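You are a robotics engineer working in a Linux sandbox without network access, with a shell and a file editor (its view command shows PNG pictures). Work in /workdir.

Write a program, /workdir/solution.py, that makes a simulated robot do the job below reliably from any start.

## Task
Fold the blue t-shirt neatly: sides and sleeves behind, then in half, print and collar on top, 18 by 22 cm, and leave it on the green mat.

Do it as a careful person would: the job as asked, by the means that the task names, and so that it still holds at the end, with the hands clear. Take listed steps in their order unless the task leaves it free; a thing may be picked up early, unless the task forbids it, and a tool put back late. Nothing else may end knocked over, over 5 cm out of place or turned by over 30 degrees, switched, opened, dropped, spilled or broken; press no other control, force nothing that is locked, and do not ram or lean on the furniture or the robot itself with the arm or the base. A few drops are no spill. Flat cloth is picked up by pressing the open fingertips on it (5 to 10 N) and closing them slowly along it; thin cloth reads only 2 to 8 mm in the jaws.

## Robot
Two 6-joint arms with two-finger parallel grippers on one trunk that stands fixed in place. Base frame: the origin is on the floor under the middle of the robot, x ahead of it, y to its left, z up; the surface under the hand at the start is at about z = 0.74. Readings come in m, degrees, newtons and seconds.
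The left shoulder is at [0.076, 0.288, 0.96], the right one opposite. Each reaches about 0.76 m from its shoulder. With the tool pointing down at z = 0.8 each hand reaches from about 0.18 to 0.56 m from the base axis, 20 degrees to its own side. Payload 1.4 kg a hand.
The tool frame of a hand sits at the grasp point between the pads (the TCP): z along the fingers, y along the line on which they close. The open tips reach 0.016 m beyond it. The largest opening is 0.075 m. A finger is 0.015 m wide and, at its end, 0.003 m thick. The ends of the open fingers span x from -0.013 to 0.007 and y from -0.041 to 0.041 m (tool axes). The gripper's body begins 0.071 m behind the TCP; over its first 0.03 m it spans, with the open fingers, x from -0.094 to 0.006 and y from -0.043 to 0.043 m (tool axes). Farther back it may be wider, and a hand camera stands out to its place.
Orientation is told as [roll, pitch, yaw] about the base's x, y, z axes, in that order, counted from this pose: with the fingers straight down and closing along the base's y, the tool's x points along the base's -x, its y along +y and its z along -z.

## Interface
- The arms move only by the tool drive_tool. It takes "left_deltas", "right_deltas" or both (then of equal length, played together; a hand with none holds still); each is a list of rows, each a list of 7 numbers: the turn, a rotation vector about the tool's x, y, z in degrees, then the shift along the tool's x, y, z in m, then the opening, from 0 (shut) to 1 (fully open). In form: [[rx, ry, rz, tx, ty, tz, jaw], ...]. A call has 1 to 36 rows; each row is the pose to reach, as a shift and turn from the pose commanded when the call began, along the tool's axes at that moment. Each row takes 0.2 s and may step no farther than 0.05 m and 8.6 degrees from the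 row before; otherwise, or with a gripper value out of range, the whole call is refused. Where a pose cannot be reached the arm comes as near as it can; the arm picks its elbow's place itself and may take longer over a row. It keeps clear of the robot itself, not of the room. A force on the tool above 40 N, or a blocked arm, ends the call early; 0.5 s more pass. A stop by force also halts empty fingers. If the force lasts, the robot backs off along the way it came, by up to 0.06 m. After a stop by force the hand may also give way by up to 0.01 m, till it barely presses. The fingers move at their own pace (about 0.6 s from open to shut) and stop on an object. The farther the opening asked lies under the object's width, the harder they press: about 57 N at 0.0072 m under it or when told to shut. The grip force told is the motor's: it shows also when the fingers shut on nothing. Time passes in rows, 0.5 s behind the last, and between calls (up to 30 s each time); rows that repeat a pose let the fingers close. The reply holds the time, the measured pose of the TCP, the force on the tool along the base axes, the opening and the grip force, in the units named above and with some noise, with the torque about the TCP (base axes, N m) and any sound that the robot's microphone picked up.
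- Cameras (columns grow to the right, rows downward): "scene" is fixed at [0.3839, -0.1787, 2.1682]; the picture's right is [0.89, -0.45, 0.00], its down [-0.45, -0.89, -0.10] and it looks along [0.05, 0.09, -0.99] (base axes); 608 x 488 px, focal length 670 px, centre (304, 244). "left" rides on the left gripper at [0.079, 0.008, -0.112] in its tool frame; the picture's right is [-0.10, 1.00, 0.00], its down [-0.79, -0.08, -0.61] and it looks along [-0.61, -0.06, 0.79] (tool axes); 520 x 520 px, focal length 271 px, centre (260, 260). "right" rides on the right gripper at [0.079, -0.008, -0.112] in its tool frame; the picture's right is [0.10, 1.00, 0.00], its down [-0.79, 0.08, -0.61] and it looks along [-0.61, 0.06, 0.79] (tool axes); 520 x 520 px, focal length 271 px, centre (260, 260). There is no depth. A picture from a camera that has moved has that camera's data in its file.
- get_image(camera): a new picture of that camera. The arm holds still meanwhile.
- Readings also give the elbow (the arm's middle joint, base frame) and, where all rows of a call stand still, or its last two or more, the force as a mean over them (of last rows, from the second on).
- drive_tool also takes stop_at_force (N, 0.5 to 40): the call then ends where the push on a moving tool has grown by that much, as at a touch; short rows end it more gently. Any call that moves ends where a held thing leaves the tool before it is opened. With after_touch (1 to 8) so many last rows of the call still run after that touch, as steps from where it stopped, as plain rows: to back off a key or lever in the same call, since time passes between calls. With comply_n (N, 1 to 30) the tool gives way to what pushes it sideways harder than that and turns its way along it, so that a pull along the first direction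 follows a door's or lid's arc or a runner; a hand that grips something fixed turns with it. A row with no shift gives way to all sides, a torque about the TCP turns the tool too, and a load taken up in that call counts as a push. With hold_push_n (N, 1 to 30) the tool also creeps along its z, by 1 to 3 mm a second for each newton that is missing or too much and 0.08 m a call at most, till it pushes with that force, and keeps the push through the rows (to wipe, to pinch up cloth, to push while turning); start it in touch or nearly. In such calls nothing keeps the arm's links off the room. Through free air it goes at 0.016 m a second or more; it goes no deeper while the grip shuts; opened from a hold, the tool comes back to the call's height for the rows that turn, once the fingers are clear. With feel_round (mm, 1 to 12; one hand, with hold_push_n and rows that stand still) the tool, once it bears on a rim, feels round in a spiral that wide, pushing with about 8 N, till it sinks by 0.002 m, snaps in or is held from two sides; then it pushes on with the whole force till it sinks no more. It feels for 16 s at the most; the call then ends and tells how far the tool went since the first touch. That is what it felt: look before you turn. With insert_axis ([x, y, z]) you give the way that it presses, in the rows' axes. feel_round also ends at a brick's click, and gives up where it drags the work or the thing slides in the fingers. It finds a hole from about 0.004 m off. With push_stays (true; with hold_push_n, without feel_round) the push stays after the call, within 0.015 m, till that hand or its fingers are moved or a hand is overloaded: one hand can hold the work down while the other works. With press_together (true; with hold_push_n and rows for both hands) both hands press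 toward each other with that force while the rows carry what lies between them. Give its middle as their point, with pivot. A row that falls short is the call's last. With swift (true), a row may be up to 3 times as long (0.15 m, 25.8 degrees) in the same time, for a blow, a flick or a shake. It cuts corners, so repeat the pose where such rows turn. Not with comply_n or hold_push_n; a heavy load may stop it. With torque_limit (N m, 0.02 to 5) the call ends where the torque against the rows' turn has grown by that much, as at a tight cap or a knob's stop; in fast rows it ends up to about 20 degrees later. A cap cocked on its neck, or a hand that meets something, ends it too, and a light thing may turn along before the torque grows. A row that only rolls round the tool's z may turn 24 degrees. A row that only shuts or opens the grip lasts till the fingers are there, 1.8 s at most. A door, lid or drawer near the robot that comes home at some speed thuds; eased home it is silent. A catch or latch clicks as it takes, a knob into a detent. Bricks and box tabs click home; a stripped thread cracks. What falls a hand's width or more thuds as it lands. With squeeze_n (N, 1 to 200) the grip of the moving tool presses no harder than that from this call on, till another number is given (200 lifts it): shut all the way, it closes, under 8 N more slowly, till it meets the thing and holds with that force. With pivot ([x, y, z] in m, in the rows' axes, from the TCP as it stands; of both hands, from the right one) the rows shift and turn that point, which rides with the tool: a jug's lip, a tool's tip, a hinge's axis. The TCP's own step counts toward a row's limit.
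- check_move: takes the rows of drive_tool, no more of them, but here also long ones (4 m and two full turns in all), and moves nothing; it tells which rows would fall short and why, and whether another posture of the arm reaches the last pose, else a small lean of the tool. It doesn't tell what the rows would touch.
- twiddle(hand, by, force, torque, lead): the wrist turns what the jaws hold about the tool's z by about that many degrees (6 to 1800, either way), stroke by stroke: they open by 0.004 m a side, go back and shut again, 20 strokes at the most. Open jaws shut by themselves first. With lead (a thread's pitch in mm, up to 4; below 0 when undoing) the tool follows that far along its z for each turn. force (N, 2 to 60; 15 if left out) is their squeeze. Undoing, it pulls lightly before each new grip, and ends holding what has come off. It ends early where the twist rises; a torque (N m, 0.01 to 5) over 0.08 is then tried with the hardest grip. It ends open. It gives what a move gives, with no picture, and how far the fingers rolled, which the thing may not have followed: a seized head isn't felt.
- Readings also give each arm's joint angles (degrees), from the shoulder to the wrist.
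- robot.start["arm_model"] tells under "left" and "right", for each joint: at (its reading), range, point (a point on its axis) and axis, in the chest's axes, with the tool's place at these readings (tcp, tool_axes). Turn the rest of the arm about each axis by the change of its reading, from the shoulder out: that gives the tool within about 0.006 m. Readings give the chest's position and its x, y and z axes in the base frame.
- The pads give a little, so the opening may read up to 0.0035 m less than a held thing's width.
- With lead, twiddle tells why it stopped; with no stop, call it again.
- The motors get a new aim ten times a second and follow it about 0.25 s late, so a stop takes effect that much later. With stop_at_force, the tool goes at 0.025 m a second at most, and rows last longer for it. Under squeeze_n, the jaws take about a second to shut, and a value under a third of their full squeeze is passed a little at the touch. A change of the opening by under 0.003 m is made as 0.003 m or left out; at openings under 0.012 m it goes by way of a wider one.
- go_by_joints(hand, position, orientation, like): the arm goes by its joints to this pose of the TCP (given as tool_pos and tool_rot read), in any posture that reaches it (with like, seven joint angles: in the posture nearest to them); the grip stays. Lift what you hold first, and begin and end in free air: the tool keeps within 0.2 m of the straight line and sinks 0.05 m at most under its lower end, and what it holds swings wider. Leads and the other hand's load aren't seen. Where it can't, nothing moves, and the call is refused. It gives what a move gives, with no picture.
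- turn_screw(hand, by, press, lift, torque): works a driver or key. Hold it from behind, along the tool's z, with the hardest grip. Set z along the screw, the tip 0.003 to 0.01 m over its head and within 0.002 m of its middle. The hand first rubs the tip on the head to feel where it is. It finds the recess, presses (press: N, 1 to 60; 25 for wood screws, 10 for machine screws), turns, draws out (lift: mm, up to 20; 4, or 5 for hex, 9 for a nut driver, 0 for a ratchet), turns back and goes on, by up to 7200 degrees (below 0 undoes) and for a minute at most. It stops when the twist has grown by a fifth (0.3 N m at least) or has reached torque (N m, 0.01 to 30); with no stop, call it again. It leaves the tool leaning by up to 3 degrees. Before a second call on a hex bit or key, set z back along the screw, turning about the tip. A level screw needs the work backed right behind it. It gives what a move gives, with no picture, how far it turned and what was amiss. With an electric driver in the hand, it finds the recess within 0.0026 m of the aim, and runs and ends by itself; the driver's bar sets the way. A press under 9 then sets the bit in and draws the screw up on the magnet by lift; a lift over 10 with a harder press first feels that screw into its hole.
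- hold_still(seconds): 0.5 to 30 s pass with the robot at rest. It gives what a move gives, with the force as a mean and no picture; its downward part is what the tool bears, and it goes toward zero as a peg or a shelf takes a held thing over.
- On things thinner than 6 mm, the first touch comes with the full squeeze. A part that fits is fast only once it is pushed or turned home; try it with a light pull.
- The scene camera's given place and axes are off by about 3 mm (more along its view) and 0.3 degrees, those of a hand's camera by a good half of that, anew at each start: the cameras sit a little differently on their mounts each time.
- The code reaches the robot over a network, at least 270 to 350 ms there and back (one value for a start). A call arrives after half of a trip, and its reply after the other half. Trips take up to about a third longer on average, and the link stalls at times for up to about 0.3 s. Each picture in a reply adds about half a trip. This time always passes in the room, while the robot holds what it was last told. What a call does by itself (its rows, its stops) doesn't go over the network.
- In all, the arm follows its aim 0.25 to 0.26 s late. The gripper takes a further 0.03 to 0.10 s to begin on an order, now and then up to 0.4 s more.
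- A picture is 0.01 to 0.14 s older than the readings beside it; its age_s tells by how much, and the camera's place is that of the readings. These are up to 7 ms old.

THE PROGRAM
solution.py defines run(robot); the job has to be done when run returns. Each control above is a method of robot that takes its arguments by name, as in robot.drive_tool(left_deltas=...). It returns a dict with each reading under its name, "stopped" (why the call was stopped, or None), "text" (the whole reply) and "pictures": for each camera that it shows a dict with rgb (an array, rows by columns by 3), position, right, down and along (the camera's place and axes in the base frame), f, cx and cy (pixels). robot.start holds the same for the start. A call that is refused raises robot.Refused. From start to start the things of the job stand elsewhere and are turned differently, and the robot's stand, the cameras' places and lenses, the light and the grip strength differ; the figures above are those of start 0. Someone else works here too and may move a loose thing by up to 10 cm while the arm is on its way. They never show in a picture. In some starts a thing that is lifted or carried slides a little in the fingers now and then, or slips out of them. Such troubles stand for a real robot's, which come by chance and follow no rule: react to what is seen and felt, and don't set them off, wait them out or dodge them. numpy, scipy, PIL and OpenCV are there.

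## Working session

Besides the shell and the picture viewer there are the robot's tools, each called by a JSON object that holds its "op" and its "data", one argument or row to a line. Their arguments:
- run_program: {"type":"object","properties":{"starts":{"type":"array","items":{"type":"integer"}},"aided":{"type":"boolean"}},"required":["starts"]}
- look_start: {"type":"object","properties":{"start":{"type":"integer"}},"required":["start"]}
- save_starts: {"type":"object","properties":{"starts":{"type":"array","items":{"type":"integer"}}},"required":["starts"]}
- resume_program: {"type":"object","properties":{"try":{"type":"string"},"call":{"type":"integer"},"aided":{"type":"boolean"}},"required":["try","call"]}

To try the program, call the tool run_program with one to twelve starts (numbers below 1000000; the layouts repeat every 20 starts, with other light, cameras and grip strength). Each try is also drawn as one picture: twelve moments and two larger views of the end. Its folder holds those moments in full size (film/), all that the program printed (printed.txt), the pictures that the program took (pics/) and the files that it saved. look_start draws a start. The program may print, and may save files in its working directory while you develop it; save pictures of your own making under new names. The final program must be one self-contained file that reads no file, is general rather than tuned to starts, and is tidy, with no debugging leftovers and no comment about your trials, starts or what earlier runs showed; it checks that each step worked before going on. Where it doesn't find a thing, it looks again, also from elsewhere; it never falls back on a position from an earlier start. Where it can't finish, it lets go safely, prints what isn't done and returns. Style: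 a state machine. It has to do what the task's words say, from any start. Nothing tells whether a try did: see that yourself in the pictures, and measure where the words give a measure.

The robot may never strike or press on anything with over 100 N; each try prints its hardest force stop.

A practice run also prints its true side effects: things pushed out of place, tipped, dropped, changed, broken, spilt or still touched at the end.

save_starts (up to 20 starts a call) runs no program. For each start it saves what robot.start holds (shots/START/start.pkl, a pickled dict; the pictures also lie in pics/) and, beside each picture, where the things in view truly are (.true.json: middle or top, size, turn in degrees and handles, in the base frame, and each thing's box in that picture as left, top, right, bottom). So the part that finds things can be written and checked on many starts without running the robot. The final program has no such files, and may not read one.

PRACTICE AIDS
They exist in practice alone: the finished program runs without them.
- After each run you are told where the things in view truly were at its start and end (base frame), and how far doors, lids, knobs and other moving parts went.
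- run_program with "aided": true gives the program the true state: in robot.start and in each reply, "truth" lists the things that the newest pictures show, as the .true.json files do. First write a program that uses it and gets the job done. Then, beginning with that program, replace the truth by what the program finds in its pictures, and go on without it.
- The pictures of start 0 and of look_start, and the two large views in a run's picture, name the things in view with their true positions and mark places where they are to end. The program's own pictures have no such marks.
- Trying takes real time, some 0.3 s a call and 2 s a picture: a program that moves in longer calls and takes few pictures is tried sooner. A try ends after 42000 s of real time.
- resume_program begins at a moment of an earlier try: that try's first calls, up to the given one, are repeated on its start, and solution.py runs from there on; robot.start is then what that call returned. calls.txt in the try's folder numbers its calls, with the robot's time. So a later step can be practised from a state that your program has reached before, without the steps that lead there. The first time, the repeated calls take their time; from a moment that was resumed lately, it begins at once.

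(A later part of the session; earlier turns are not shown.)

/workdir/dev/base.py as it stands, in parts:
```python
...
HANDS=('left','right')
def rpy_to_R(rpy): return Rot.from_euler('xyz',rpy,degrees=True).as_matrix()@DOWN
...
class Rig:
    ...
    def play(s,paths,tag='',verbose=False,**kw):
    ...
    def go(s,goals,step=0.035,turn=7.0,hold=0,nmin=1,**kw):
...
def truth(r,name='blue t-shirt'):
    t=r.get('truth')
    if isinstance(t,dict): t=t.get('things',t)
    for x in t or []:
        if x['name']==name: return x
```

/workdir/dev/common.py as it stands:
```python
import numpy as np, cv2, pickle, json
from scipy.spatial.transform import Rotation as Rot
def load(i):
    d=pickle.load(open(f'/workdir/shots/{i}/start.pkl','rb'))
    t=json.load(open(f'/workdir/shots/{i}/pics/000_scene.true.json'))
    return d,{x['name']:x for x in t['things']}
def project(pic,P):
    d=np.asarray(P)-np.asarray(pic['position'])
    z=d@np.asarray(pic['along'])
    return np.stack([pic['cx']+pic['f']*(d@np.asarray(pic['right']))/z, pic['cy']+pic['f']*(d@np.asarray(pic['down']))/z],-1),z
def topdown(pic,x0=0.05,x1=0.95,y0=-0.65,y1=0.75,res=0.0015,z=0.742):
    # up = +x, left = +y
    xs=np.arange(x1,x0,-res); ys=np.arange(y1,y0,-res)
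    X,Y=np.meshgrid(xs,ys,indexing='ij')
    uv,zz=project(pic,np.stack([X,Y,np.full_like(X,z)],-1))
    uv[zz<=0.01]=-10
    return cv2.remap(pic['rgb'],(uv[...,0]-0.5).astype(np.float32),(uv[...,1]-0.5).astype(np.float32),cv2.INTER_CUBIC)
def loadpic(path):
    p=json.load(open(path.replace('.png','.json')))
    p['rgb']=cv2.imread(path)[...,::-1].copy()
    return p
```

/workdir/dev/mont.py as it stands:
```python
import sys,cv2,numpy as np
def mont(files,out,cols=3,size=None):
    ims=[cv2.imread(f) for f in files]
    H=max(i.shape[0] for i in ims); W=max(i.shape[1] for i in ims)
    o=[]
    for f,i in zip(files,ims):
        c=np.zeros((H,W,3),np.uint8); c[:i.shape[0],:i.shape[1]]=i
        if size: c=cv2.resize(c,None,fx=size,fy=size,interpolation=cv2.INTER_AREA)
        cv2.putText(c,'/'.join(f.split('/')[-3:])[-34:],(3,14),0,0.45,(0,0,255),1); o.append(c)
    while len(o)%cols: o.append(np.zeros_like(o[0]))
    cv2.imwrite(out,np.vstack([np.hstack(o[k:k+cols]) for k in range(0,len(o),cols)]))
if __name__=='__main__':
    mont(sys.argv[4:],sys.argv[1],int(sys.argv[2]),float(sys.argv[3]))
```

View /workdir/pics/m.png

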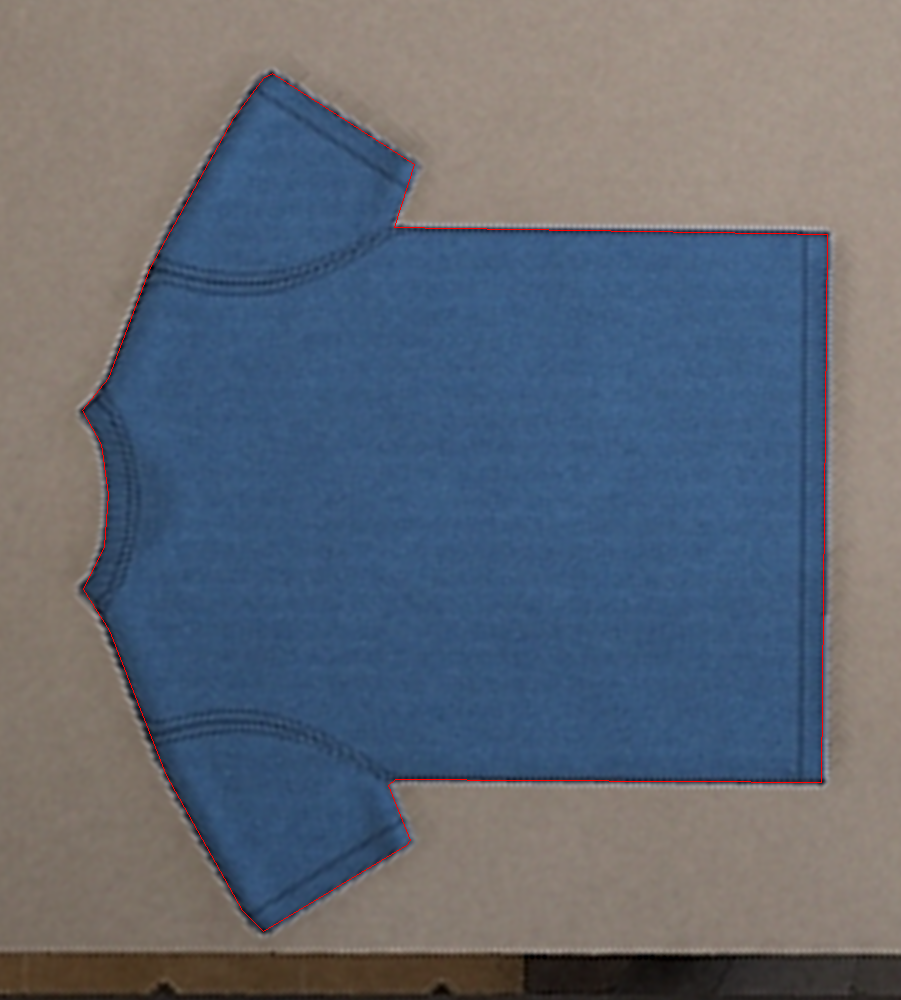

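```bash
cd /workdir && cat >> dev/base.py <<'EOF'
def frame(sh):
    oc=np.array(sh['own_corners'])[:,:2]
    o=(oc[0]+oc[1])/2; v=np.array(sh['neck'][:2])-o; v/=np.linalg.norm(v); u=np.array([v[1],-v[0]])
    return o,u,v
def pics(robot,*cams):
    for c in cams:
        r=robot.get_image(camera=c)
    t=truth(r)
    if t: print('   TRUTH',t['own_corners'],t['neck'],t['top_z'],t['lies_open'])
    return r
def tilt(d,deg):
    """rotation that leans the fingers toward horizontal direction d"""
    ax=np.array([d[1],-d[0],0.0]); return Rot.from_rotvec(ax/np.linalg.norm(ax)*np.radians(deg)).as_matrix()
PARK={'left':([0.17,0.50,1.0],rpy_to_R([0,0,45]),1),'right':([0.17,-0.50,1.0],rpy_to_R([0,0,-45]),1)}
EOF
cat > dev/e2.py <<'EOF'
def run(robot):
    g=Rig(robot)
    sh=truth(robot.start); o,u,v=frame(sh)
    key=round(sh['centre'][0]*1000)
    var={503:'A',490:'B',493:'C',479:'D'}[key]; print('VARIANT',var)
    yaw0=np.degrees(np.arctan2(u[1],u[0]))
    W=lambda a,b,z: np.r_[o+a*u+b*v,z]
    # (u,v) of the tcp while open, yaw, opening, (u,v) when shut
    if var=='A': S={'left':((-0.238,0.330),0,0.4,(-0.238,0.330)),'right':((-0.155,0.022),0,0.4,(-0.155,0.022))}
    if var=='B': S={'left':((-0.246,0.318),90,0.6,(-0.232,0.318)),'right':((-0.163,0.018),90,0.6,(-0.149,0.018))}
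    if var=='C': S={'left':((-0.226,0.322),90,0.4,(-0.216,0.322)),'right':((-0.146,0.018),90,0.4,(-0.136,0.018))}
    if var=='D': S={'left':((-0.232,0.355),0,0.6,(-0.232,0.341)),'right':((-0.155,0.002),0,0.6,(-0.155,0.016))}
    R={h:rpy_to_R([0,0,yaw0+S[h][1]]) for h in HANDS}
    g.go({h:(W(*S[h][0],0.86),R[h],S[h][2]) for h in HANDS},tag='above',step=0.045,turn=8.4)
    g.go({h:(W(*S[h][0],0.78),R[h],S[h][2]) for h in HANDS},tag='low',hold=1)
    pics(robot,'left','right')
    g.go({h:(W(*S[h][0],0.742),R[h],S[h][2]) for h in HANDS},tag='press',step=0.012,hold=1)
    print([l for l in g.r['text'].split('\n') if 'reach' in l])
    pics(robot,'left','right')
    g.go({h:(W(*S[h][3],0.741),R[h],0) for h in HANDS},tag='close',nmin=6,hold=1)
    pics(robot,'left','right')
    F=-0.09
    paths={}
    for h in HANDS:
        a,b=S[h][3]; d=F-a
        paths[h]=[]
        for t in np.arange(1,17)/16:
            th=np.pi*t
            Rt=tilt(-u,15*t)@R[h] if h=='left' else R[h]
            paths[h].append((W(F-d*np.cos(th),b,0.760+0.012*t+0.7*d*np.sin(th)),Rt,0))
    g.play({h:paths[h][:8] for h in HANDS},tag='half')
    pics(robot,'left','right','scene')
    g.play({h:paths[h][8:] for h in HANDS},tag='over')
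    pics(robot,'left','right','scene')
    g.go({h:(g.cmd[h][0],g.cmd[h][1],0.5) for h in HANDS},tag='open')
    g.go({h:(g.cmd[h][0]+[0,0,0.12],g.cmd[h][1],0.5) for h in HANDS},tag='up',step=0.03)
    pics(robot,'left','right')
    g.go(PARK,tag='park',step=0.048,turn=8.4)
    pics(robot,'scene')
EOF
cat dev/base.py dev/e2.py > solution.py
```

```text
(no output)
```

{"op": "run_program", "data": {
  "starts": [1,3,0,6],
  "aided": true
}}

```text
start 1: the program ran to its end; ended at 32 s after 24 calls; force stops 0; side effects: none; picture: runs/003_start1/film.png
truly, at the start (base frame, m): green mat top [0.55, -0.302, 0.743], turned -90.0 degrees; blue t-shirt middle [0.503, 0.225, 0.742], its own corners (two of the hem, then the upper outer ends) [[0.676, -0.002, 0.742], [0.343, -0.011, 0.742], [0.247, 0.333, 0.743], [0.752, 0.347, 0.743]], the middle of its top edge [0.497, 0.428, 0.742], 100% lying open
truly, at the end (base frame, m): green mat top [0.55, -0.302, 0.743], turned -90.0 degrees; blue t-shirt middle [0.528, 0.225, 0.746], its own corners (two of the hem, then the upper outer ends) [[0.661, -0.002, 0.742], [0.422, 0.028, 0.769], [0.458, 0.355, 0.751], [0.735, 0.345, 0.742]], the middle of its top edge [0.479, 0.422, 0.742], 71% lying open
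1.4] cmdrot [0.  0.  1.6] F [-13.2, -9.5, 0.8] M [0.09, -0.05, -0.06] gap 0.0016 gf 13.0 q [38.2, 64.0, 0.0, 43.9, 71.2, 89.6, 36.8]
   TRUTH [[0.662, -0.002, 0.742], [0.406, 0.005, 0.797], [0.392, 0.328, 0.853], [0.734, 0.345, 0.742]] [0.479, 0.423, 0.742] 0.867 0.78
[over] t=22.0 stopped=None pics=[]
   left: pos [0.4679 0.3236 0.8668] err [-90.1  -1.4  94.8] rot [-0.4, 8.7, 1.4] cmdrot [ 0.  15.   1.6] F [-13.1, -0.9, -1.5] M [0.03, -0.08, -0.07] gap 0.0035 gf 10.4 q [-3.2, 55.1, 0.0, 51.7, 81.9, 89.9, -1.7]
   right: pos [0.4409 0.015  0.8115] err [-43.    0.2  39.5] rot [0.5, -0.2, 1.3] cmdrot [0.  0.  1.6] F [-4.1, -3.4, 0.6] M [0.06, -0.07, -0.03] gap 0.0016 gf 13.2 q [36.6, 77.5, 0.0, 18.3, 83.8, 89.8, 35.3]
   TRUTH [[0.662, -0.002, 0.742], [0.423, 0.005, 0.793], [0.45, 0.33, 0.85], [0.734, 0.345, 0.742]] [0.479, 0.422, 0.742] 0.864 0.72
[open] t=25.8 stopped=None pics=[]
   left: pos [0.4685 0.3242 0.8676] err [-89.5  -0.8  95.6] rot [-0.4, 8.6, 1.5] cmdrot [ 0.  15.   1.6] F [0.5, 0.0, -0.7] M [-0.01, 0.01, -0.03] gap 0.0374 gf 0.0 q [-3.3, 55.1, 0.0, 51.5, 82.0, 89.9, -1.8]
   right: pos [0.44   0.0176 0.8151] err [-43.9   2.8  43.1] rot [0.7, -0.5, 1.6] cmdrot [0.  0.  1.6] F [-2.9, -0.6, 1.6] M [0.06, -0.05, -0.05] gap 0.0376 gf 0.0 q [36.8, 78.0, 0.0, 16.5, 84.7, 89.7, 35.3]
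[up] t=26.9 stopped=None pics=[]
   left: pos [0.4643 0.323  0.8822] err [-93.7  -2.   -9.8] rot [-0.4, 9.5, 1.4] cmdrot [ 0.  15.   1.6] F [2.0, 0.5, -3.1] M [-0.01, -0.17, -0.02] gap 0.0374 gf 0.1 q [-3.1, 54.7, 0.0, 49.3, 85.5, 89.9, -1.7]
   right: pos [0.4394 0.0161 0.8163] err [-44.5   1.3 -75.7] rot [0.5, -0.2, 1.5] cmdrot [0.  0.  1.6] F [0.7, 0.7, -0.8] M [0.05, -0.05, -0.03] gap 0.0376 gf 0.0 q [36.8, 78.5, 0.0, 15.1, 85.8, 89.7, 35.3]
   TRUTH [[0.661, -0.002, 0.742], [0.422, 0.028, 0.769], [0.458, 0.355, 0.751], [0.735, 0.345, 0.742]] [0.479, 0.422, 0.742] 0.776 0.71
[park] t=31.5 stopped=None pics=[]
   left: pos [0.065  0.4957 0.9611] err [-105.    -4.3  -38.9] rot [-3.6, -3.9, 45.3] cmdrot [ 0.  0. 45.] F [0.1, -4.8, -3.2] M [0.03, 0.07, 0.02] gap 0.0725 gf 0.1 q [-84.8, -9.9, 0.0, 117.4, 71.8, 84.8, -39.6]
   right: pos [ 0.1232 -0.5042  0.926 ] err [-46.8  -4.2 -74. ] rot [-0.6, -0.1, -45.2] cmdrot [  0.   0. -45.] F [-0.8, 4.1, -2.0] M [-0.08, 0.0, -0.08] gap 0.0746 gf 0.1 q [-67.8, -2.9, 0.0, 119.8, 62.8, 90.5, -22.6]
   TRUTH [[0.661, -0.002, 0.742], [0.422, 0.028, 0.769], [0.458, 0.355, 0.751], [0.735, 0.345, 0.742]] [0.479, 0.422, 0.742] 0.776 0.71

start 3: the program ran to its end; ended at 28 s after 24 calls; force stops 0; side effects: none; picture: runs/003_start3/film.png
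truly, at the start (base frame, m): green mat top [0.55, -0.252, 0.743], turned -90.0 degrees; blue t-shirt middle [0.49, 0.208, 0.742], its own corners (two of the hem, then the upper outer ends) [[0.586, -0.061, 0.742], [0.266, 0.031, 0.742], [0.279, 0.387, 0.743], [0.764, 0.249, 0.743]], the middle of its top edge [0.545, 0.403, 0.742], 100% lying open
truly, at the end (base frame, m): green mat top [0.55, -0.252, 0.743], turned -90.0 degrees; blue t-shirt middle [0.512, 0.192, 0.744], its own corners (two of the hem, then the upper outer ends) [[0.573, -0.065, 0.742], [0.396, -0.009, 0.757], [0.576, 0.278, 0.756], [0.751, 0.244, 0.742]], the middle of its top edge [0.532, 0.397, 0.742], 78% lying open
0.   0.  74.1] F [-2.1, -1.8, -0.1] M [0.01, -0.04, -0.09] gap 0.0027 gf 53.9 q [51.5, 52.2, 0.0, 67.4, 59.3, 90.4, -22.6]
   TRUTH [[0.573, -0.065, 0.742], [0.339, 0.015, 0.796], [0.429, 0.341, 0.858], [0.751, 0.244, 0.742]] [0.532, 0.397, 0.742] 0.864 0.85
[over] t=16.9 stopped=None pics=[]
   left: pos [0.5164 0.2908 0.8469] err [-46.7  14.2  74.9] rot [9.7, 0.3, 74.2] cmdrot [15.   0.  74.1] F [-17.3, 0.7, -1.2] M [-0.1, -0.11, -0.05] gap 0.0023 gf 54.4 q [-3.0, 63.3, 0.0, 39.3, 86.7, 92.8, 71.4]
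   right: pos [0.3846 0.0184 0.8017] err [-16.5   7.6  29.7] rot [-0.7, -0.5, 74.1] cmdrot [ 0.   0.  74.1] F [-7.8, -6.8, 1.0] M [0.04, -0.16, -0.08] gap 0.0027 gf 53.8 q [47.1, 58.3, 0.0, 58.4, 62.6, 90.4, -27.0]
   TRUTH [[0.573, -0.065, 0.742], [0.379, 0.005, 0.786], [0.519, 0.318, 0.836], [0.751, 0.244, 0.742]] [0.532, 0.397, 0.742] 0.841 0.77
[open] t=21.0 stopped=None pics=[]
   left: pos [0.518  0.2915 0.8473] err [-45.1  14.9  75.3] rot [9.3, 0.3, 74.3] cmdrot [15.   0.  74.1] F [1.9, 0.2, 0.6] M [-0.04, -0.02, 0.0] gap 0.0372 gf 0.0 q [-3.2, 63.5, 0.0, 38.9, 86.6, 92.7, 71.3]
   right: pos [0.3852 0.0188 0.8018] err [-15.9   8.   29.8] rot [-0.7, -0.3, 74.1] cmdrot [ 0.   0.  74.1] F [-5.0, -4.7, -0.5] M [0.05, -0.08, -0.04] gap 0.0376 gf 0.2 q [47.1, 58.7, 0.0, 57.6, 63.1, 90.4, -27.0]
[up] t=22.1 stopped=None pics=[]
   left: pos [0.5179 0.2915 0.8473] err [-45.2  14.9 -44.7] rot [9.3, 0.3, 74.3] cmdrot [15.   0.  74.1] F [2.3, 0.6, 1.0] M [0.01, 0.0, -0.01] gap 0.0372 gf 0.0 q [-3.2, 63.5, 0.0, 38.9, 86.6, 92.7, 71.3]
   right: pos [0.3791 0.0113 0.8164] err [-22.    0.5 -75.6] rot [0.5, 2.0, 74.1] cmdrot [ 0.   0.  74.1] F [4.4, 5.4, -2.2] M [0.02, -0.05, -0.07] gap 0.0376 gf 0.0 q [47.0, 58.3, 0.0, 55.4, 68.3, 90.4, -27.1]
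   TRUTH [[0.573, -0.065, 0.742], [0.396, -0.009, 0.757], [0.576, 0.278, 0.756], [0.751, 0.244, 0.742]] [0.532, 0.397, 0.742] 0.76 0.78
[park] t=27.0 stopped=None pics=[]
   left: pos [0.1152 0.514  0.9101] err [-54.8  14.  -89.9] rot [-4.5, -2.4, 45.5] cmdrot [ 0.  0. 45.] F [-0.8, -5.1, -2.4] M [0.1, 0.07, 0.07] gap 0.0749 gf 0.0 q [-74.0, -0.3, 0.0, 120.8, 59.6, 84.9, -28.5]
   right: pos [ 0.1554 -0.4955  0.9382] err [-14.6   4.5 -61.8] rot [-0.4, -0.3, -45.1] cmdrot [  0.   0. -45.] F [-1.6, 5.7, -3.4] M [-0.1, -0.02, -0.1] gap 0.0726 gf 0.0 q [-60.7, -2.2, 0.0, 116.3, 65.6, 90.3, -15.6]
   TRUTH [[0.573, -0.065, 0.742], [0.396, -0.009, 0.757], [0.576, 0.278, 0.756], [0.751, 0.244, 0.742]] [0.532, 0.397, 0.742] 0.76 0.78

start 0: the program ran to its end; ended at 27 s after 24 calls; force stops 0; side effects: none; picture: runs/003_start0/film.png
truly, at the start (base frame, m): green mat top [0.55, -0.302, 0.743], turned -90.0 degrees; blue t-shirt middle [0.493, 0.213, 0.742], its own corners (two of the hem, then the upper outer ends) [[0.593, -0.054, 0.742], [0.271, 0.033, 0.742], [0.279, 0.39, 0.743], [0.766, 0.257, 0.743]], the middle of its top edge [0.546, 0.408, 0.742], 100% lying open
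truly, at the end (base frame, m): green mat top [0.55, -0.302, 0.743], turned -90.0 degrees; blue t-shirt middle [0.519, 0.201, 0.745], its own corners (two of the hem, then the upper outer ends) [[0.581, -0.056, 0.742], [0.422, -0.002, 0.768], [0.523, 0.275, 0.775], [0.756, 0.257, 0.742]], the middle of its top edge [0.533, 0.404, 0.742], 75% lying open
   0.  74.8] F [-5.5, -5.8, 0.3] M [0.04, -0.1, -0.1] gap 0.0027 gf 27.3 q [51.3, 54.6, 0.0, 65.7, 58.9, 89.9, -23.4]
   TRUTH [[0.581, -0.056, 0.742], [0.334, 0.021, 0.778], [0.405, 0.331, 0.832], [0.756, 0.257, 0.742]] [0.533, 0.404, 0.742] 0.85 0.84
[over] t=16.7 stopped=None pics=[]
   left: pos [0.5369 0.3022 0.831 ] err [-14.5  11.5  59. ] rot [6.4, -1.3, 74.6] cmdrot [15.   0.  74.8] F [-8.2, -0.5, -1.3] M [0.0, -0.53, -0.09] gap 0.0023 gf 6.1 q [-4.1, 66.3, 0.0, 36.5, 82.9, 93.4, 70.7]
   right: pos [0.3866 0.0238 0.7929] err [-7.7  5.4 20.9] rot [-0.3, -0.8, 74.7] cmdrot [ 0.   0.  74.8] F [-11.8, -10.2, 0.0] M [0.07, -0.07, -0.08] gap 0.0027 gf 27.1 q [47.3, 60.2, 0.0, 56.7, 62.2, 89.9, -27.4]
   TRUTH [[0.581, -0.056, 0.742], [0.373, 0.012, 0.771], [0.502, 0.312, 0.806], [0.756, 0.257, 0.742]] [0.533, 0.404, 0.742] 0.82 0.75
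[open] t=20.1 stopped=None pics=[]
   left: pos [0.5381 0.3029 0.8299] err [-13.3  12.2  57.9] rot [6.1, -1.3, 74.6] cmdrot [15.   0.  74.8] F [0.4, -0.3, 0.4] M [0.01, -0.03, -0.02] gap 0.0374 gf 0.1 q [-4.2, 66.2, 0.0, 36.7, 82.3, 93.3, 70.7]
   right: pos [0.3868 0.0238 0.7937] err [-7.5  5.4 21.7] rot [-0.4, -0.8, 74.6] cmdrot [ 0.   0.  74.8] F [-5.4, -5.7, -0.2] M [0.04, -0.04, 0.0] gap 0.0378 gf 0.0 q [47.2, 60.3, 0.0, 56.4, 62.4, 90.0, -27.4]
[up] t=21.7 stopped=None pics=[]
   left: pos [0.5194 0.3007 0.8987] err [-32.   10.    6.7] rot [3.2, -2.4, 74.7] cmdrot [15.   0.  74.8] F [-3.3, -0.7, -3.3] M [0.02, -0.54, -0.02] gap 0.0374 gf 0.0 q [-4.1, 53.0, 0.0, 46.0, 83.3, 93.3, 70.7]
   right: pos [0.3837 0.0193 0.8645] err [-10.6   0.9 -27.5] rot [0.6, 1.2, 74.7] cmdrot [ 0.   0.  74.8] F [-1.3, -1.8, -2.6] M [0.06, 0.01, 0.01] gap 0.0378 gf 0.0 q [47.2, 59.2, 0.0, 42.5, 79.6, 90.0, -27.5]
   TRUTH [[0.581, -0.056, 0.742], [0.422, -0.002, 0.768], [0.523, 0.275, 0.775], [0.756, 0.257, 0.742]] [0.533, 0.404, 0.742] 0.778 0.75
[park] t=26.5 stopped=None pics=[]
   left: pos [0.1085 0.5132 0.9508] err [-61.5  13.2 -49.2] rot [-6.4, -5.3, 45.5] cmdrot [ 0.  0. 45.] F [-0.5, -5.1, -2.8] M [0.09, 0.06, 0.09] gap 0.0749 gf 0.0 q [-77.3, -4.2, 0.0, 114.8, 68.3, 81.8, -32.1]
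   right: pos [ 0.1597 -0.4983  0.9839] err [-10.3   1.7 -16.1] rot [-0.5, -0.4, -45.1] cmdrot [  0.   0. -45.] F [-1.8, 5.3, -4.3] M [-0.08, -0.01, -0.09] gap 0.0729 gf 0.1 q [-60.1, -2.2, 0.0, 105.8, 75.9, 90.3, -15.0]
   TRUTH [[0.581, -0.056, 0.742], [0.422, -0.002, 0.768], [0.523, 0.275, 0.775], [0.756, 0.257, 0.742]] [0.533, 0.404, 0.742] 0.778 0.75

start 6: the program ran to its end; ended at 26 s after 24 calls; force stops 0; side effects: none; picture: runs/003_start6/film.png
truly, at the start (base frame, m): green mat top [0.55, -0.202, 0.743], turned -90.0 degrees; blue t-shirt middle [0.479, 0.271, 0.742], its own corners (two of the hem, then the upper outer ends) [[0.618, 0.022, 0.742], [0.287, 0.06, 0.742], [0.241, 0.414, 0.743], [0.743, 0.356, 0.743]], the middle of its top edge [0.502, 0.472, 0.742], 100% lying open
truly, at the end (base frame, m): green mat top [0.55, -0.202, 0.743], turned -90.0 degrees; blue t-shirt middle [0.511, 0.265, 0.746], its own corners (two of the hem, then the upper outer ends) [[0.612, 0.025, 0.742], [0.395, 0.059, 0.765], [0.475, 0.41, 0.753], [0.726, 0.362, 0.742]], the middle of its top edge [0.481, 0.469, 0.742], 70% lying open
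 cmdrot [ 0.   0.  -6.6] F [-10.9, -10.3, -0.4] M [0.12, 0.03, -0.03] gap 0.0032 gf 49.0 q [46.3, 61.2, 0.0, 49.5, 68.4, 89.0, 52.8]
   TRUTH [[0.612, 0.025, 0.742], [0.349, 0.073, 0.799], [0.378, 0.396, 0.847], [0.726, 0.362, 0.742]] [0.481, 0.47, 0.742] 0.858 0.8
[over] t=16.7 stopped=None pics=[]
   left: pos [0.481  0.3824 0.8529] err [-62.1   8.6  80.9] rot [-0.6, 9.7, -6.8] cmdrot [ 0.  15.  -6.6] F [-15.5, -2.0, -0.4] M [-0.05, -0.01, -0.01] gap 0.0019 gf 57.0 q [-8.7, 64.3, 0.0, 37.6, 87.6, 92.1, -15.3]
   right: pos [0.4091 0.067  0.8067] err [-20.4   7.3  34.7] rot [1.6, -0.1, -6.6] cmdrot [ 0.   0.  -6.6] F [-3.3, -1.3, 1.6] M [0.15, -0.02, -0.01] gap 0.0032 gf 48.7 q [42.4, 79.3, 0.0, 15.8, 83.6, 89.1, 49.0]
   TRUTH [[0.612, 0.025, 0.742], [0.395, 0.068, 0.79], [0.465, 0.385, 0.827], [0.726, 0.362, 0.742]] [0.481, 0.47, 0.742] 0.836 0.7
[open] t=19.5 stopped=None pics=[]
   left: pos [0.4819 0.3822 0.8528] err [-61.2   8.4  80.8] rot [-0.5, 9.6, -6.9] cmdrot [ 0.  15.  -6.6] F [-2.8, 0.6, 0.6] M [-0.09, 0.0, 0.01] gap 0.0379 gf 0.0 q [-8.7, 64.5, 0.0, 37.3, 87.6, 92.1, -15.3]
   right: pos [0.4088 0.0658 0.8065] err [-20.7   6.1  34.5] rot [1.3, -0.1, -6.6] cmdrot [ 0.   0.  -6.6] F [-1.7, -0.8, 1.0] M [0.09, 0.0, -0.03] gap 0.0372 gf 0.0 q [42.4, 79.5, 0.0, 15.5, 84.0, 89.2, 48.9]
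[up] t=20.5 stopped=None pics=[]
   left: pos [0.4779 0.3816 0.8513] err [-65.2   7.8 -40.7] rot [-0.7, 10.4, -6.9] cmdrot [ 0.  15.  -6.6] F [8.3, 0.8, -0.1] M [-0.09, -0.02, 0.0] gap 0.0379 gf 0.0 q [-8.7, 64.2, 0.0, 38.5, 87.5, 92.1, -15.3]
   right: pos [0.4089 0.0657 0.8065] err [-20.6   6.  -85.5] rot [1.3, -0.1, -6.6] cmdrot [ 0.   0.  -6.6] F [-1.7, -0.8, 2.5] M [0.12, 0.0, -0.08] gap 0.0372 gf 0.0 q [42.4, 79.5, 0.0, 15.5, 84.0, 89.2, 48.9]
   TRUTH [[0.612, 0.025, 0.742], [0.395, 0.059, 0.765], [0.475, 0.41, 0.753], [0.726, 0.362, 0.742]] [0.481, 0.469, 0.742] 0.773 0.7
[park] t=25.5 stopped=None pics=[]
   left: pos [0.0971 0.508  0.9317] err [-72.9   8.  -68.3] rot [-3.4, -3.0, 45.5] cmdrot [ 0.  0. 45.] F [-0.3, -6.2, -2.6] M [0.06, 0.05, 0.1] gap 0.0749 gf 0.0 q [-77.1, -4.8, 0.0, 119.8, 64.2, 85.6, -31.7]
   right: pos [ 0.151  -0.4996  0.9066] err [-19.    0.4 -93.4] rot [-0.2, -0.3, -45.1] cmdrot [  0.   0. -45.] F [0.1, 0.7, -1.8] M [-0.07, -0.04, -0.04] gap 0.075 gf 0.0 q [-62.0, -0.2, 0.0, 121.7, 58.1, 90.1, -17.0]
   TRUTH [[0.612, 0.025, 0.742], [0.395, 0.059, 0.765], [0.475, 0.41, 0.753], [0.726, 0.362, 0.742]] [0.481, 0.469, 0.742] 0.773 0.7
```

```bash
cd /workdir; ls -d runs/*
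```

```text
runs/002_start19
runs/003_start0
runs/003_start1
runs/003_start3
runs/003_start6
```

```bash
cd /workdir && for s in 1 3 0 6; do grep -A3 -E "^\[(press|close|half)" runs/003_start$s/printed.txt | cut -c1-260 | grep -v "^--"; echo; done; ls runs/003_start1/pics/*.png | xargs -n1 basename | tr '\n' ' '; python3 dev/mont.py pics/m.png 6 0.55 $(for s in 1 3 0 6; do ls runs/003_start$s/pics/*_right.png | sed -n '2,7p'; done); python3 dev/mont.py pics/m2.png 6 0.55 $(for s in 1 3 0 6; do ls runs/003_start$s/pics/*_left.png | sed -n '2,7p'; done)
```

```text
[press] t=6.7 stopped=None pics=[]
   left: pos [0.264  0.3172 0.7558] err [ 1.9  0.7 13.8] rot [0.0, -0.5, 1.7] cmdrot [0.  0.  1.6] F [-3.6, -0.3, 18.6] M [-0.07, -0.04, 0.04] gap 0.03 gf 0.1 q [-4.3, 19.8, 0.0, 141.1, 18.6, 89.9, -2.6]
   right: pos [0.3568 0.0134 0.7592] err [ 2.9  2.4 17.2] rot [0.6, -0.3, 1.6] cmdrot [0.  0.  1.6] F [-1.9, -2.0, 7.8] M [-0.09, -0.07, -0.07] gap 0.03 gf 0.3 q [42.6, 54.7, 0.0, 75.7, 49.0, 89.8, 41.1]
[]
[close] t=15.5 stopped=None pics=[]
   left: pos [0.2639 0.3165 0.7557] err [ 1.8 -0.  14.7] rot [-0.2, 0.3, 1.7] cmdrot [0.  0.  1.6] F [-0.7, -0.6, 20.0] M [-0.03, -0.06, -0.04] gap 0.0036 gf 11.3 q [-4.3, 20.4, 0.0, 140.3, 19.5, 89.8, -2.6]
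   right: pos [0.3568 0.0146 0.7596] err [ 2.9  3.6 18.6] rot [0.9, -0.3, 1.6] cmdrot [0.  0.  1.6] F [3.2, 3.6, 7.5] M [-0.18, 0.01, 0.02] gap 0.0016 gf 13.7 q [42.7, 54.6, 0.0, 75.7, 48.8, 89.5, 41.1]
   TRUTH [[0.666, -0.005, 0.742], [0.344, 0.001, 0.741], [0.249, 0.324, 0.741], [0.743, 0.344, 0.742]] [0.488, 0.423, 0.742] 0.755 1.0
[half] t=19.1 stopped=None pics=[]
   left: pos [0.4097 0.3212 0.8712] err [-0.3  0.4  1.6] rot [-0.3, 6.8, 1.3] cmdrot [-0.   7.5  1.6] F [-10.6, -0.4, -0.9] M [-0.03, -0.11, -0.03] gap 0.0035 gf 10.6 q [-3.3, 37.1, 0.0, 81.9, 67.8, 90.0, -2.0]
   right: pos [0.4181 0.0166 0.8167] err [-0.8  3.7  5.2] rot [0.9, -0.5, 1.4] cmdrot [0.  0.  1.6] F [-13.2, -9.5, 0.8] M [0.09, -0.05, -0.06] gap 0.0016 gf 13.0 q [38.2, 64.0, 0.0, 43.9, 71.2, 89.6, 36.8]
   TRUTH [[0.662, -0.002, 0.742], [0.406, 0.005, 0.797], [0.392, 0.328, 0.853], [0.734, 0.345, 0.742]] [0.479, 0.423, 0.742] 0.867 0.78

[press] t=7.0 stopped=None pics=[]
   left: pos [0.2802 0.3566 0.757 ] err [ 3.7 -1.6 15. ] rot [-1.1, 0.1, 73.8] cmdrot [ 0.   0.  74.1] F [-4.2, -0.1, 18.5] M [0.03, -0.36, 0.06] gap 0.0448 gf 0.1 q [-23.5, 20.1, 0.0, 140.3, 18.8, 89.3, 50.3]
   right: pos [0.277  0.05   0.7596] err [ 2.8  3.1 17.6] rot [-0.2, -0.5, 73.6] cmdrot [ 0.   0.  74.1] F [-0.1, 1.3, 7.2] M [-0.07, -0.07, -0.02] gap 0.0448 gf 0.1 q [59.7, 52.7, 0.0, 79.5, 47.3, 90.1, -13.9]
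[]
[close] t=10.2 stopped=None pics=[]
   left: pos [0.2972 0.3517 0.7571] err [ 7.3 -2.7 16.1] rot [-2.4, 1.6, 74.1] cmdrot [ 0.   0.  74.1] F [-4.1, 2.0, 18.8] M [0.01, -0.15, -0.03] gap 0.0023 gf 53.7 q [-22.4, 22.3, 0.0, 137.2, 19.6, 87.3, 51.7]
   right: pos [0.2856 0.0467 0.7596] err [-2.   3.6 18.6] rot [-0.6, -0.7, 73.9] cmdrot [ 0.   0.  74.1] F [-3.3, -3.2, 7.0] M [-0.03, -0.13, -0.07] gap 0.0027 gf 54.3 q [58.7, 52.7, 0.0, 79.3, 47.1, 90.4, -15.2]
   TRUTH [[0.571, -0.066, 0.742], [0.281, 0.031, 0.745], [0.298, 0.377, 0.744], [0.756, 0.238, 0.742]] [0.541, 0.398, 0.742] 0.755 1.0
[half] t=13.7 stopped=None pics=[]
   left: pos [0.4281 0.314  0.8685] err [ 1.6 -1.5  3.1] rot [6.5, 0.3, 74.4] cmdrot [ 7.5  0.  74.1] F [-7.4, -1.2, -1.3] M [-0.08, -0.11, -0.03] gap 0.0023 gf 53.8 q [-7.4, 34.0, 0.0, 86.2, 65.9, 92.3, 67.1]
   right: pos [0.3448 0.0296 0.8116] err [0.4 2.6 4.3] rot [-0.7, -0.8, 74.1] cmdrot [ 0.   0.  74.1] F [-2.1, -1.8, -0.1] M [0.01, -0.04, -0.09] gap 0.0027 gf 53.9 q [51.5, 52.2, 0.0, 67.4, 59.3, 90.4, -22.6]
   TRUTH [[0.573, -0.065, 0.742], [0.339, 0.015, 0.796], [0.429, 0.341, 0.858], [0.751, 0.244, 0.742]] [0.532, 0.397, 0.742] 0.864 0.85

[press] t=6.9 stopped=None pics=[]
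   left: pos [0.3012 0.3615 0.7556] err [ 2.6  1.9 13.6] rot [-0.5, -0.8, 74.1] cmdrot [ 0.   0.  74.8] F [-3.6, 1.1, 13.8] M [0.01, -0.04, 0.02] gap 0.0296 gf 0.0 q [-22.1, 23.3, 0.0, 135.2, 20.6, 90.3, 52.0]
   right: pos [0.2982 0.048  0.7601] err [ 2.3  2.8 18.1] rot [0.1, -0.7, 74.4] cmdrot [ 0.   0.  74.8] F [-1.6, -2.1, 7.1] M [0.01, 0.1, -0.01] gap 0.03 gf 0.0 q [57.3, 54.5, 0.0, 75.7, 49.1, 89.7, -17.1]
[]
[close] t=10.1 stopped=None pics=[]
   left: pos [0.3078 0.3576 0.755 ] err [-0.4  0.7 14. ] rot [-0.4, 0.8, 74.7] cmdrot [ 0.   0.  74.8] F [-5.0, 2.2, 14.3] M [-0.01, 0.04, -0.05] gap 0.0023 gf 7.5 q [-21.6, 24.9, 0.0, 133.1, 22.1, 89.1, 53.1]
   right: pos [0.3012 0.0473 0.7597] err [-4.3  4.7 18.7] rot [0.0, -0.8, 74.9] cmdrot [ 0.   0.  74.8] F [-4.4, -2.4, 6.9] M [-0.06, -0.09, -0.03] gap 0.0027 gf 27.1 q [57.0, 54.7, 0.0, 75.4, 49.2, 89.8, -17.9]
   TRUTH [[0.581, -0.056, 0.742], [0.287, 0.033, 0.742], [0.295, 0.377, 0.747], [0.758, 0.254, 0.742]] [0.537, 0.405, 0.742] 0.758 1.0
[half] t=13.4 stopped=None pics=[]
   left: pos [0.4304 0.3238 0.8575] err [ 0.6 -0.   3.3] rot [6.4, 0.0, 74.5] cmdrot [ 7.5  0.  74.8] F [-8.4, -0.4, -0.9] M [-0.04, -0.12, -0.04] gap 0.0023 gf 6.7 q [-8.7, 35.4, 0.0, 86.6, 63.9, 92.6, 66.0]
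   right: pos [0.3486 0.0328 0.8006] err [-1.3  2.3  2.4] rot [-0.2, -0.8, 74.7] cmdrot [ 0.   0.  74.8] F [-5.5, -5.8, 0.3] M [0.04, -0.1, -0.1] gap 0.0027 gf 27.3 q [51.3, 54.6, 0.0, 65.7, 58.9, 89.9, -23.4]
   TRUTH [[0.581, -0.056, 0.742], [0.334, 0.021, 0.778], [0.405, 0.331, 0.832], [0.756, 0.257, 0.742]] [0.533, 0.404, 0.742] 0.85 0.84

[press] t=6.7 stopped=None pics=[]
   left: pos [0.2637 0.4226 0.758 ] err [ 1.2  2.4 16. ] rot [0.6, 0.0, -6.4] cmdrot [ 0.   0.  -6.6] F [-2.5, -1.5, 17.6] M [-0.27, -0.1, -0.02] gap 0.045 gf 0.0 q [-25.1, 23.3, 0.0, 134.5, 21.9, 90.5, -31.5]
   right: pos [0.3017 0.0631 0.759 ] err [ 3.   2.4 17. ] rot [1.0, -0.2, -6.4] cmdrot [ 0.   0.  -6.6] F [0.2, -1.1, 8.4] M [0.08, -0.09, -0.06] gap 0.0449 gf 0.0 q [51.3, 53.2, 0.0, 78.6, 47.2, 89.6, 57.7]
[]
[close] t=9.9 stopped=None pics=[]
   left: pos [0.2632 0.4122 0.757 ] err [ 2.3  6.  16. ] rot [0.8, 0.5, -6.5] cmdrot [ 0.   0.  -6.6] F [1.5, 1.1, 18.2] M [-0.08, -0.08, -0.01] gap 0.002 gf 57.0 q [-22.9, 23.2, 0.0, 135.3, 21.6, 90.9, -29.4]
   right: pos [0.3046 0.0786 0.7597] err [ 4.3  4.  18.7] rot [2.0, 0.1, -6.2] cmdrot [ 0.   0.  -6.6] F [-3.5, -6.0, 6.8] M [0.1, -0.08, 0.02] gap 0.0032 gf 48.9 q [52.0, 55.5, 0.0, 74.0, 48.8, 88.9, 58.2]
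   TRUTH [[0.614, 0.024, 0.742], [0.292, 0.076, 0.743], [0.241, 0.419, 0.741], [0.735, 0.354, 0.742]] [0.494, 0.469, 0.742] 0.755 1.0
[half] t=13.5 stopped=None pics=[]
   left: pos [0.3999 0.3923 0.8692] err [-2.1  2.3  3.8] rot [-0.4, 7.0, -6.8] cmdrot [ 0.   7.5 -6.6] F [-8.9, -2.1, -0.8] M [-0.08, -0.06, -0.02] gap 0.0019 gf 57.2 q [-12.0, 36.9, 0.0, 82.7, 67.2, 91.9, -18.7]
   right: pos [0.3634 0.0722 0.8164] err [-1.5  5.   4.9] rot [1.3, 0.3, -6.5] cmdrot [ 0.   0.  -6.6] F [-10.9, -10.3, -0.4] M [0.12, 0.03, -0.03] gap 0.0032 gf 49.0 q [46.3, 61.2, 0.0, 49.5, 68.4, 89.0, 52.8]
   TRUTH [[0.612, 0.025, 0.742], [0.349, 0.073, 0.799], [0.378, 0.396, 0.847], [0.726, 0.362, 0.742]] [0.481, 0.47, 0.742] 0.858 0.8

000_left.png 000_right.png 000_scene.png 003_left.png 004_right.png 007_left.png 008_right.png 011_left.png 012_right.png 014_left.png 015_right.png 016_scene.png 018_left.png 019_right.png 020_scene.png 023_left.png 024_right.png 027_scene.png 
```

View /workdir/pics/m.png

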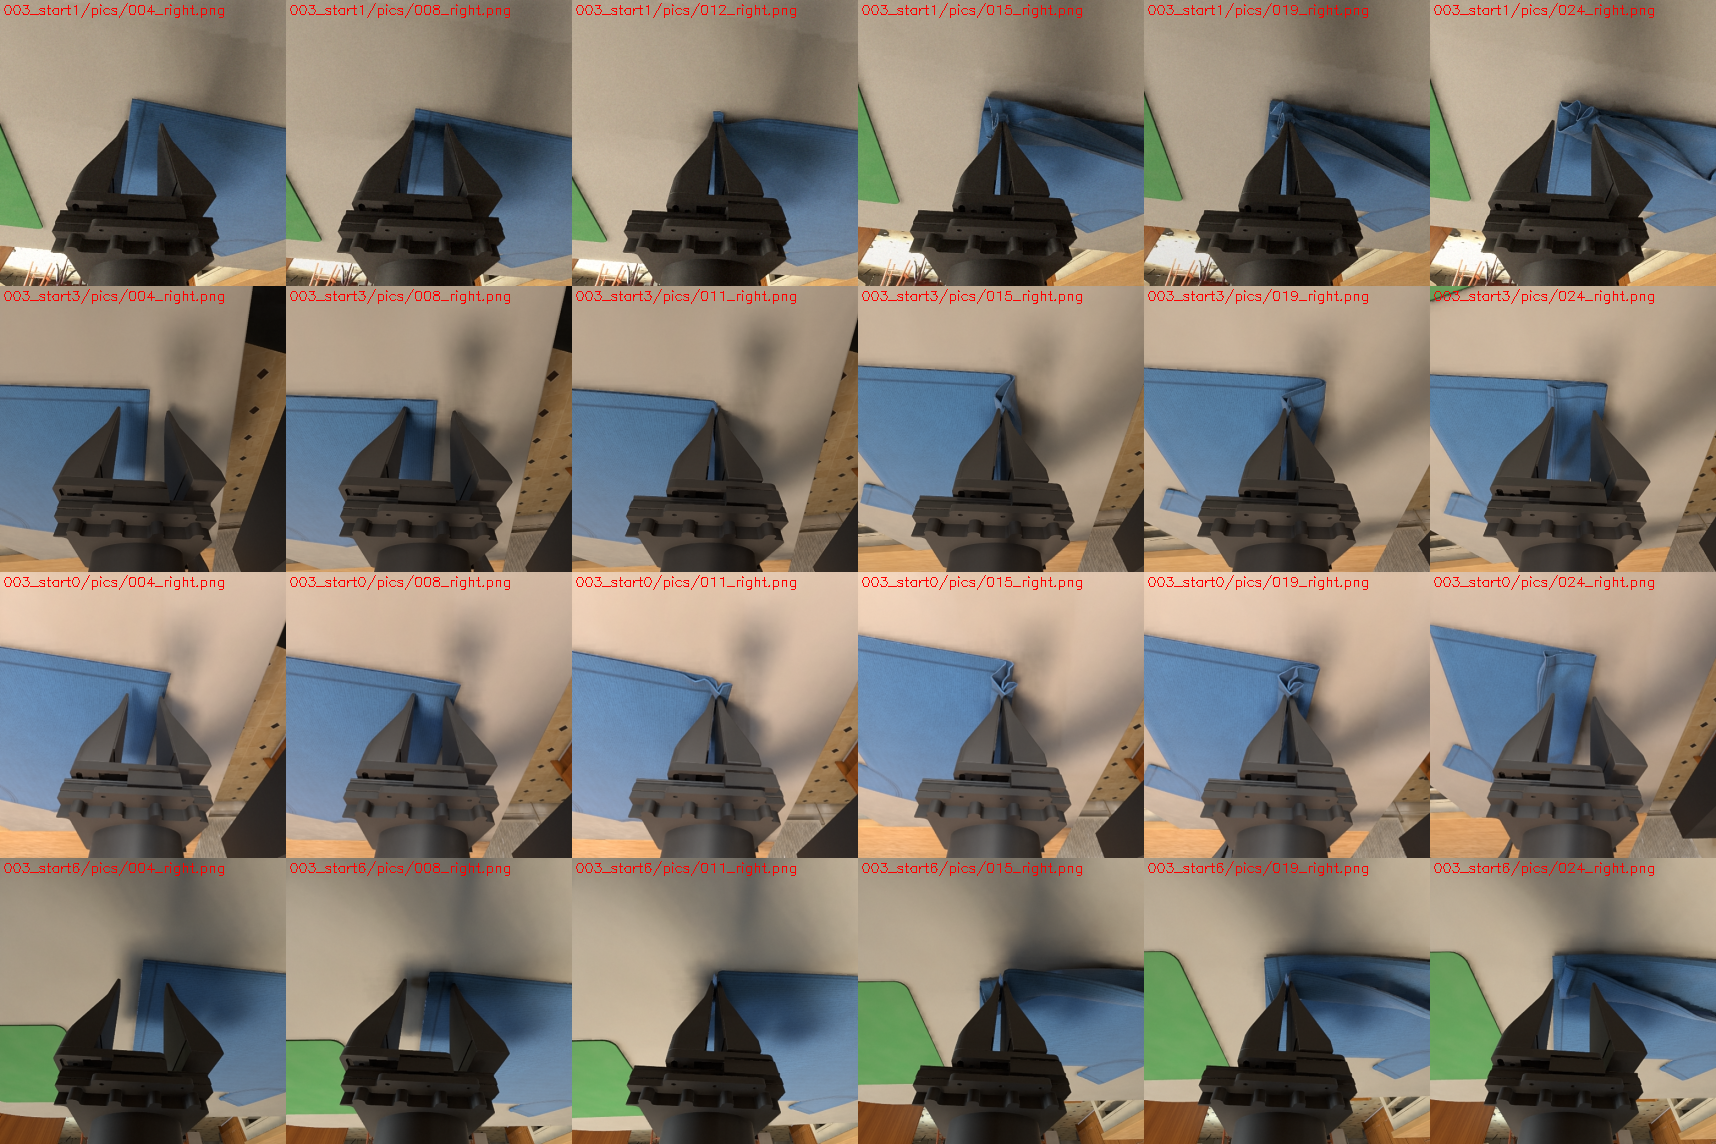

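View /workdir/pics/m2.png

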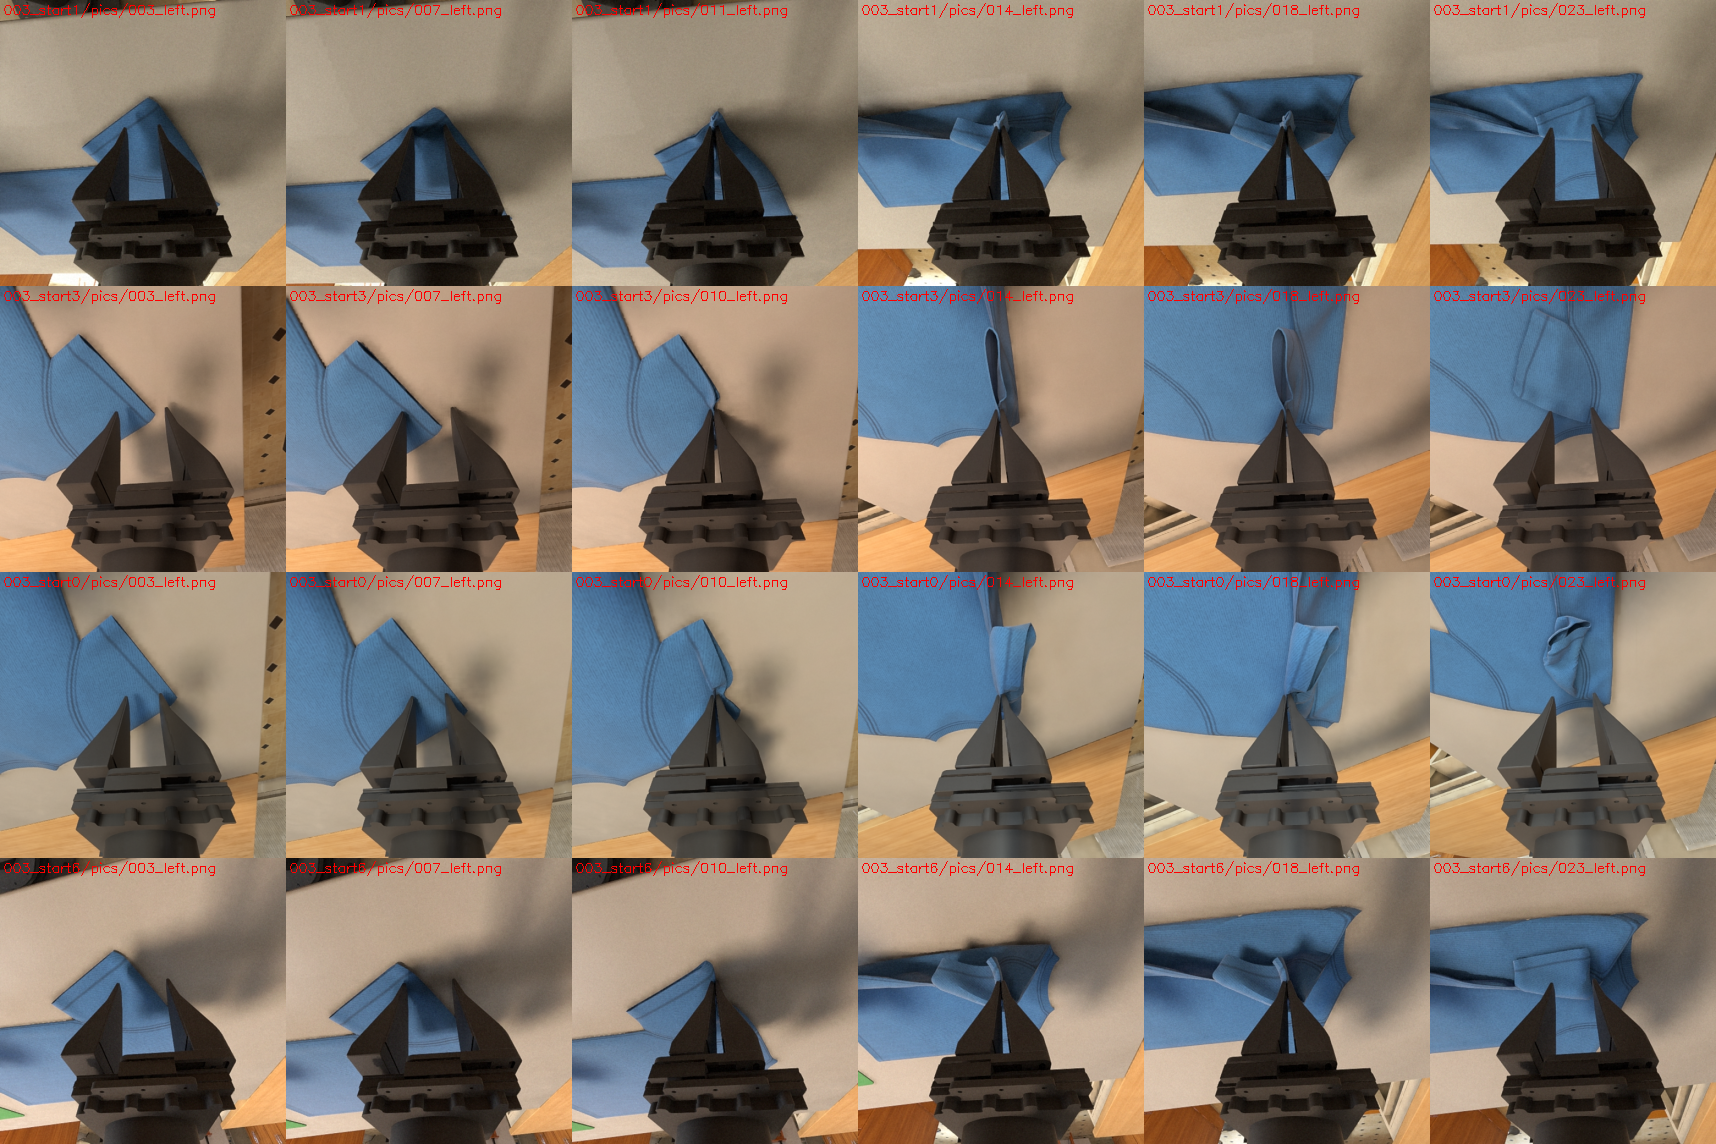

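```bash
cd /workdir && cat > dev/td.py <<'EOF'
import sys; sys.path.insert(0,'/workdir/dev')
from common import *
def tds(files,out,cols=3,box=(0.15,0.85,-0.2,0.6),res=0.00125,z=0.745):
    o=[]
    for f in files:
        im=topdown(loadpic(f),*box,res,z).copy()
        for x in np.arange(np.ceil(box[0]*10)/10,box[1],0.1):
            r=int((box[1]-x)/res); cv2.line(im,(0,r),(10,r),(255,0,0),1); cv2.putText(im,'%.1f'%x,(12,r+4),0,0.4,(255,0,0))
        for y in np.arange(np.ceil(box[2]*10)/10,box[3],0.1):
            c=int((box[3]-y)/res); cv2.line(im,(c,0),(c,10),(255,0,0),1); cv2.putText(im,'%.1f'%y,(c-8,22),0,0.4,(255,0,0))
        cv2.putText(im,f.replace('runs/','').replace('pics/',''),(40,im.shape[0]-6),0,0.5,(255,255,0))
        o.append(im)
    while len(o)%cols: o.append(np.zeros_like(o[0]))
    cv2.imwrite(out,np.vstack([np.hstack(o[k:k+cols]) for k in range(0,len(o),cols)])[...,::-1])
if __name__=='__main__':
    box=tuple(map(float,sys.argv[3].split(',')))
    tds(sys.argv[4:],sys.argv[1],int(sys.argv[2]),box[:4],box[4])
EOF
python3 dev/td.py pics/m.png 2 0.25,0.82,-0.12,0.55,0.001 $(for s in 1 3 0 6; do ls runs/003_start$s/pics/*_scene.png | tail -1; done); python3 dev/mont.py pics/m2.png 3 1 runs/003_start3/pics/0{15,19,24}_right.png runs/003_start3/pics/0{10,18,23}_left.png
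```

```text
(no output)
```

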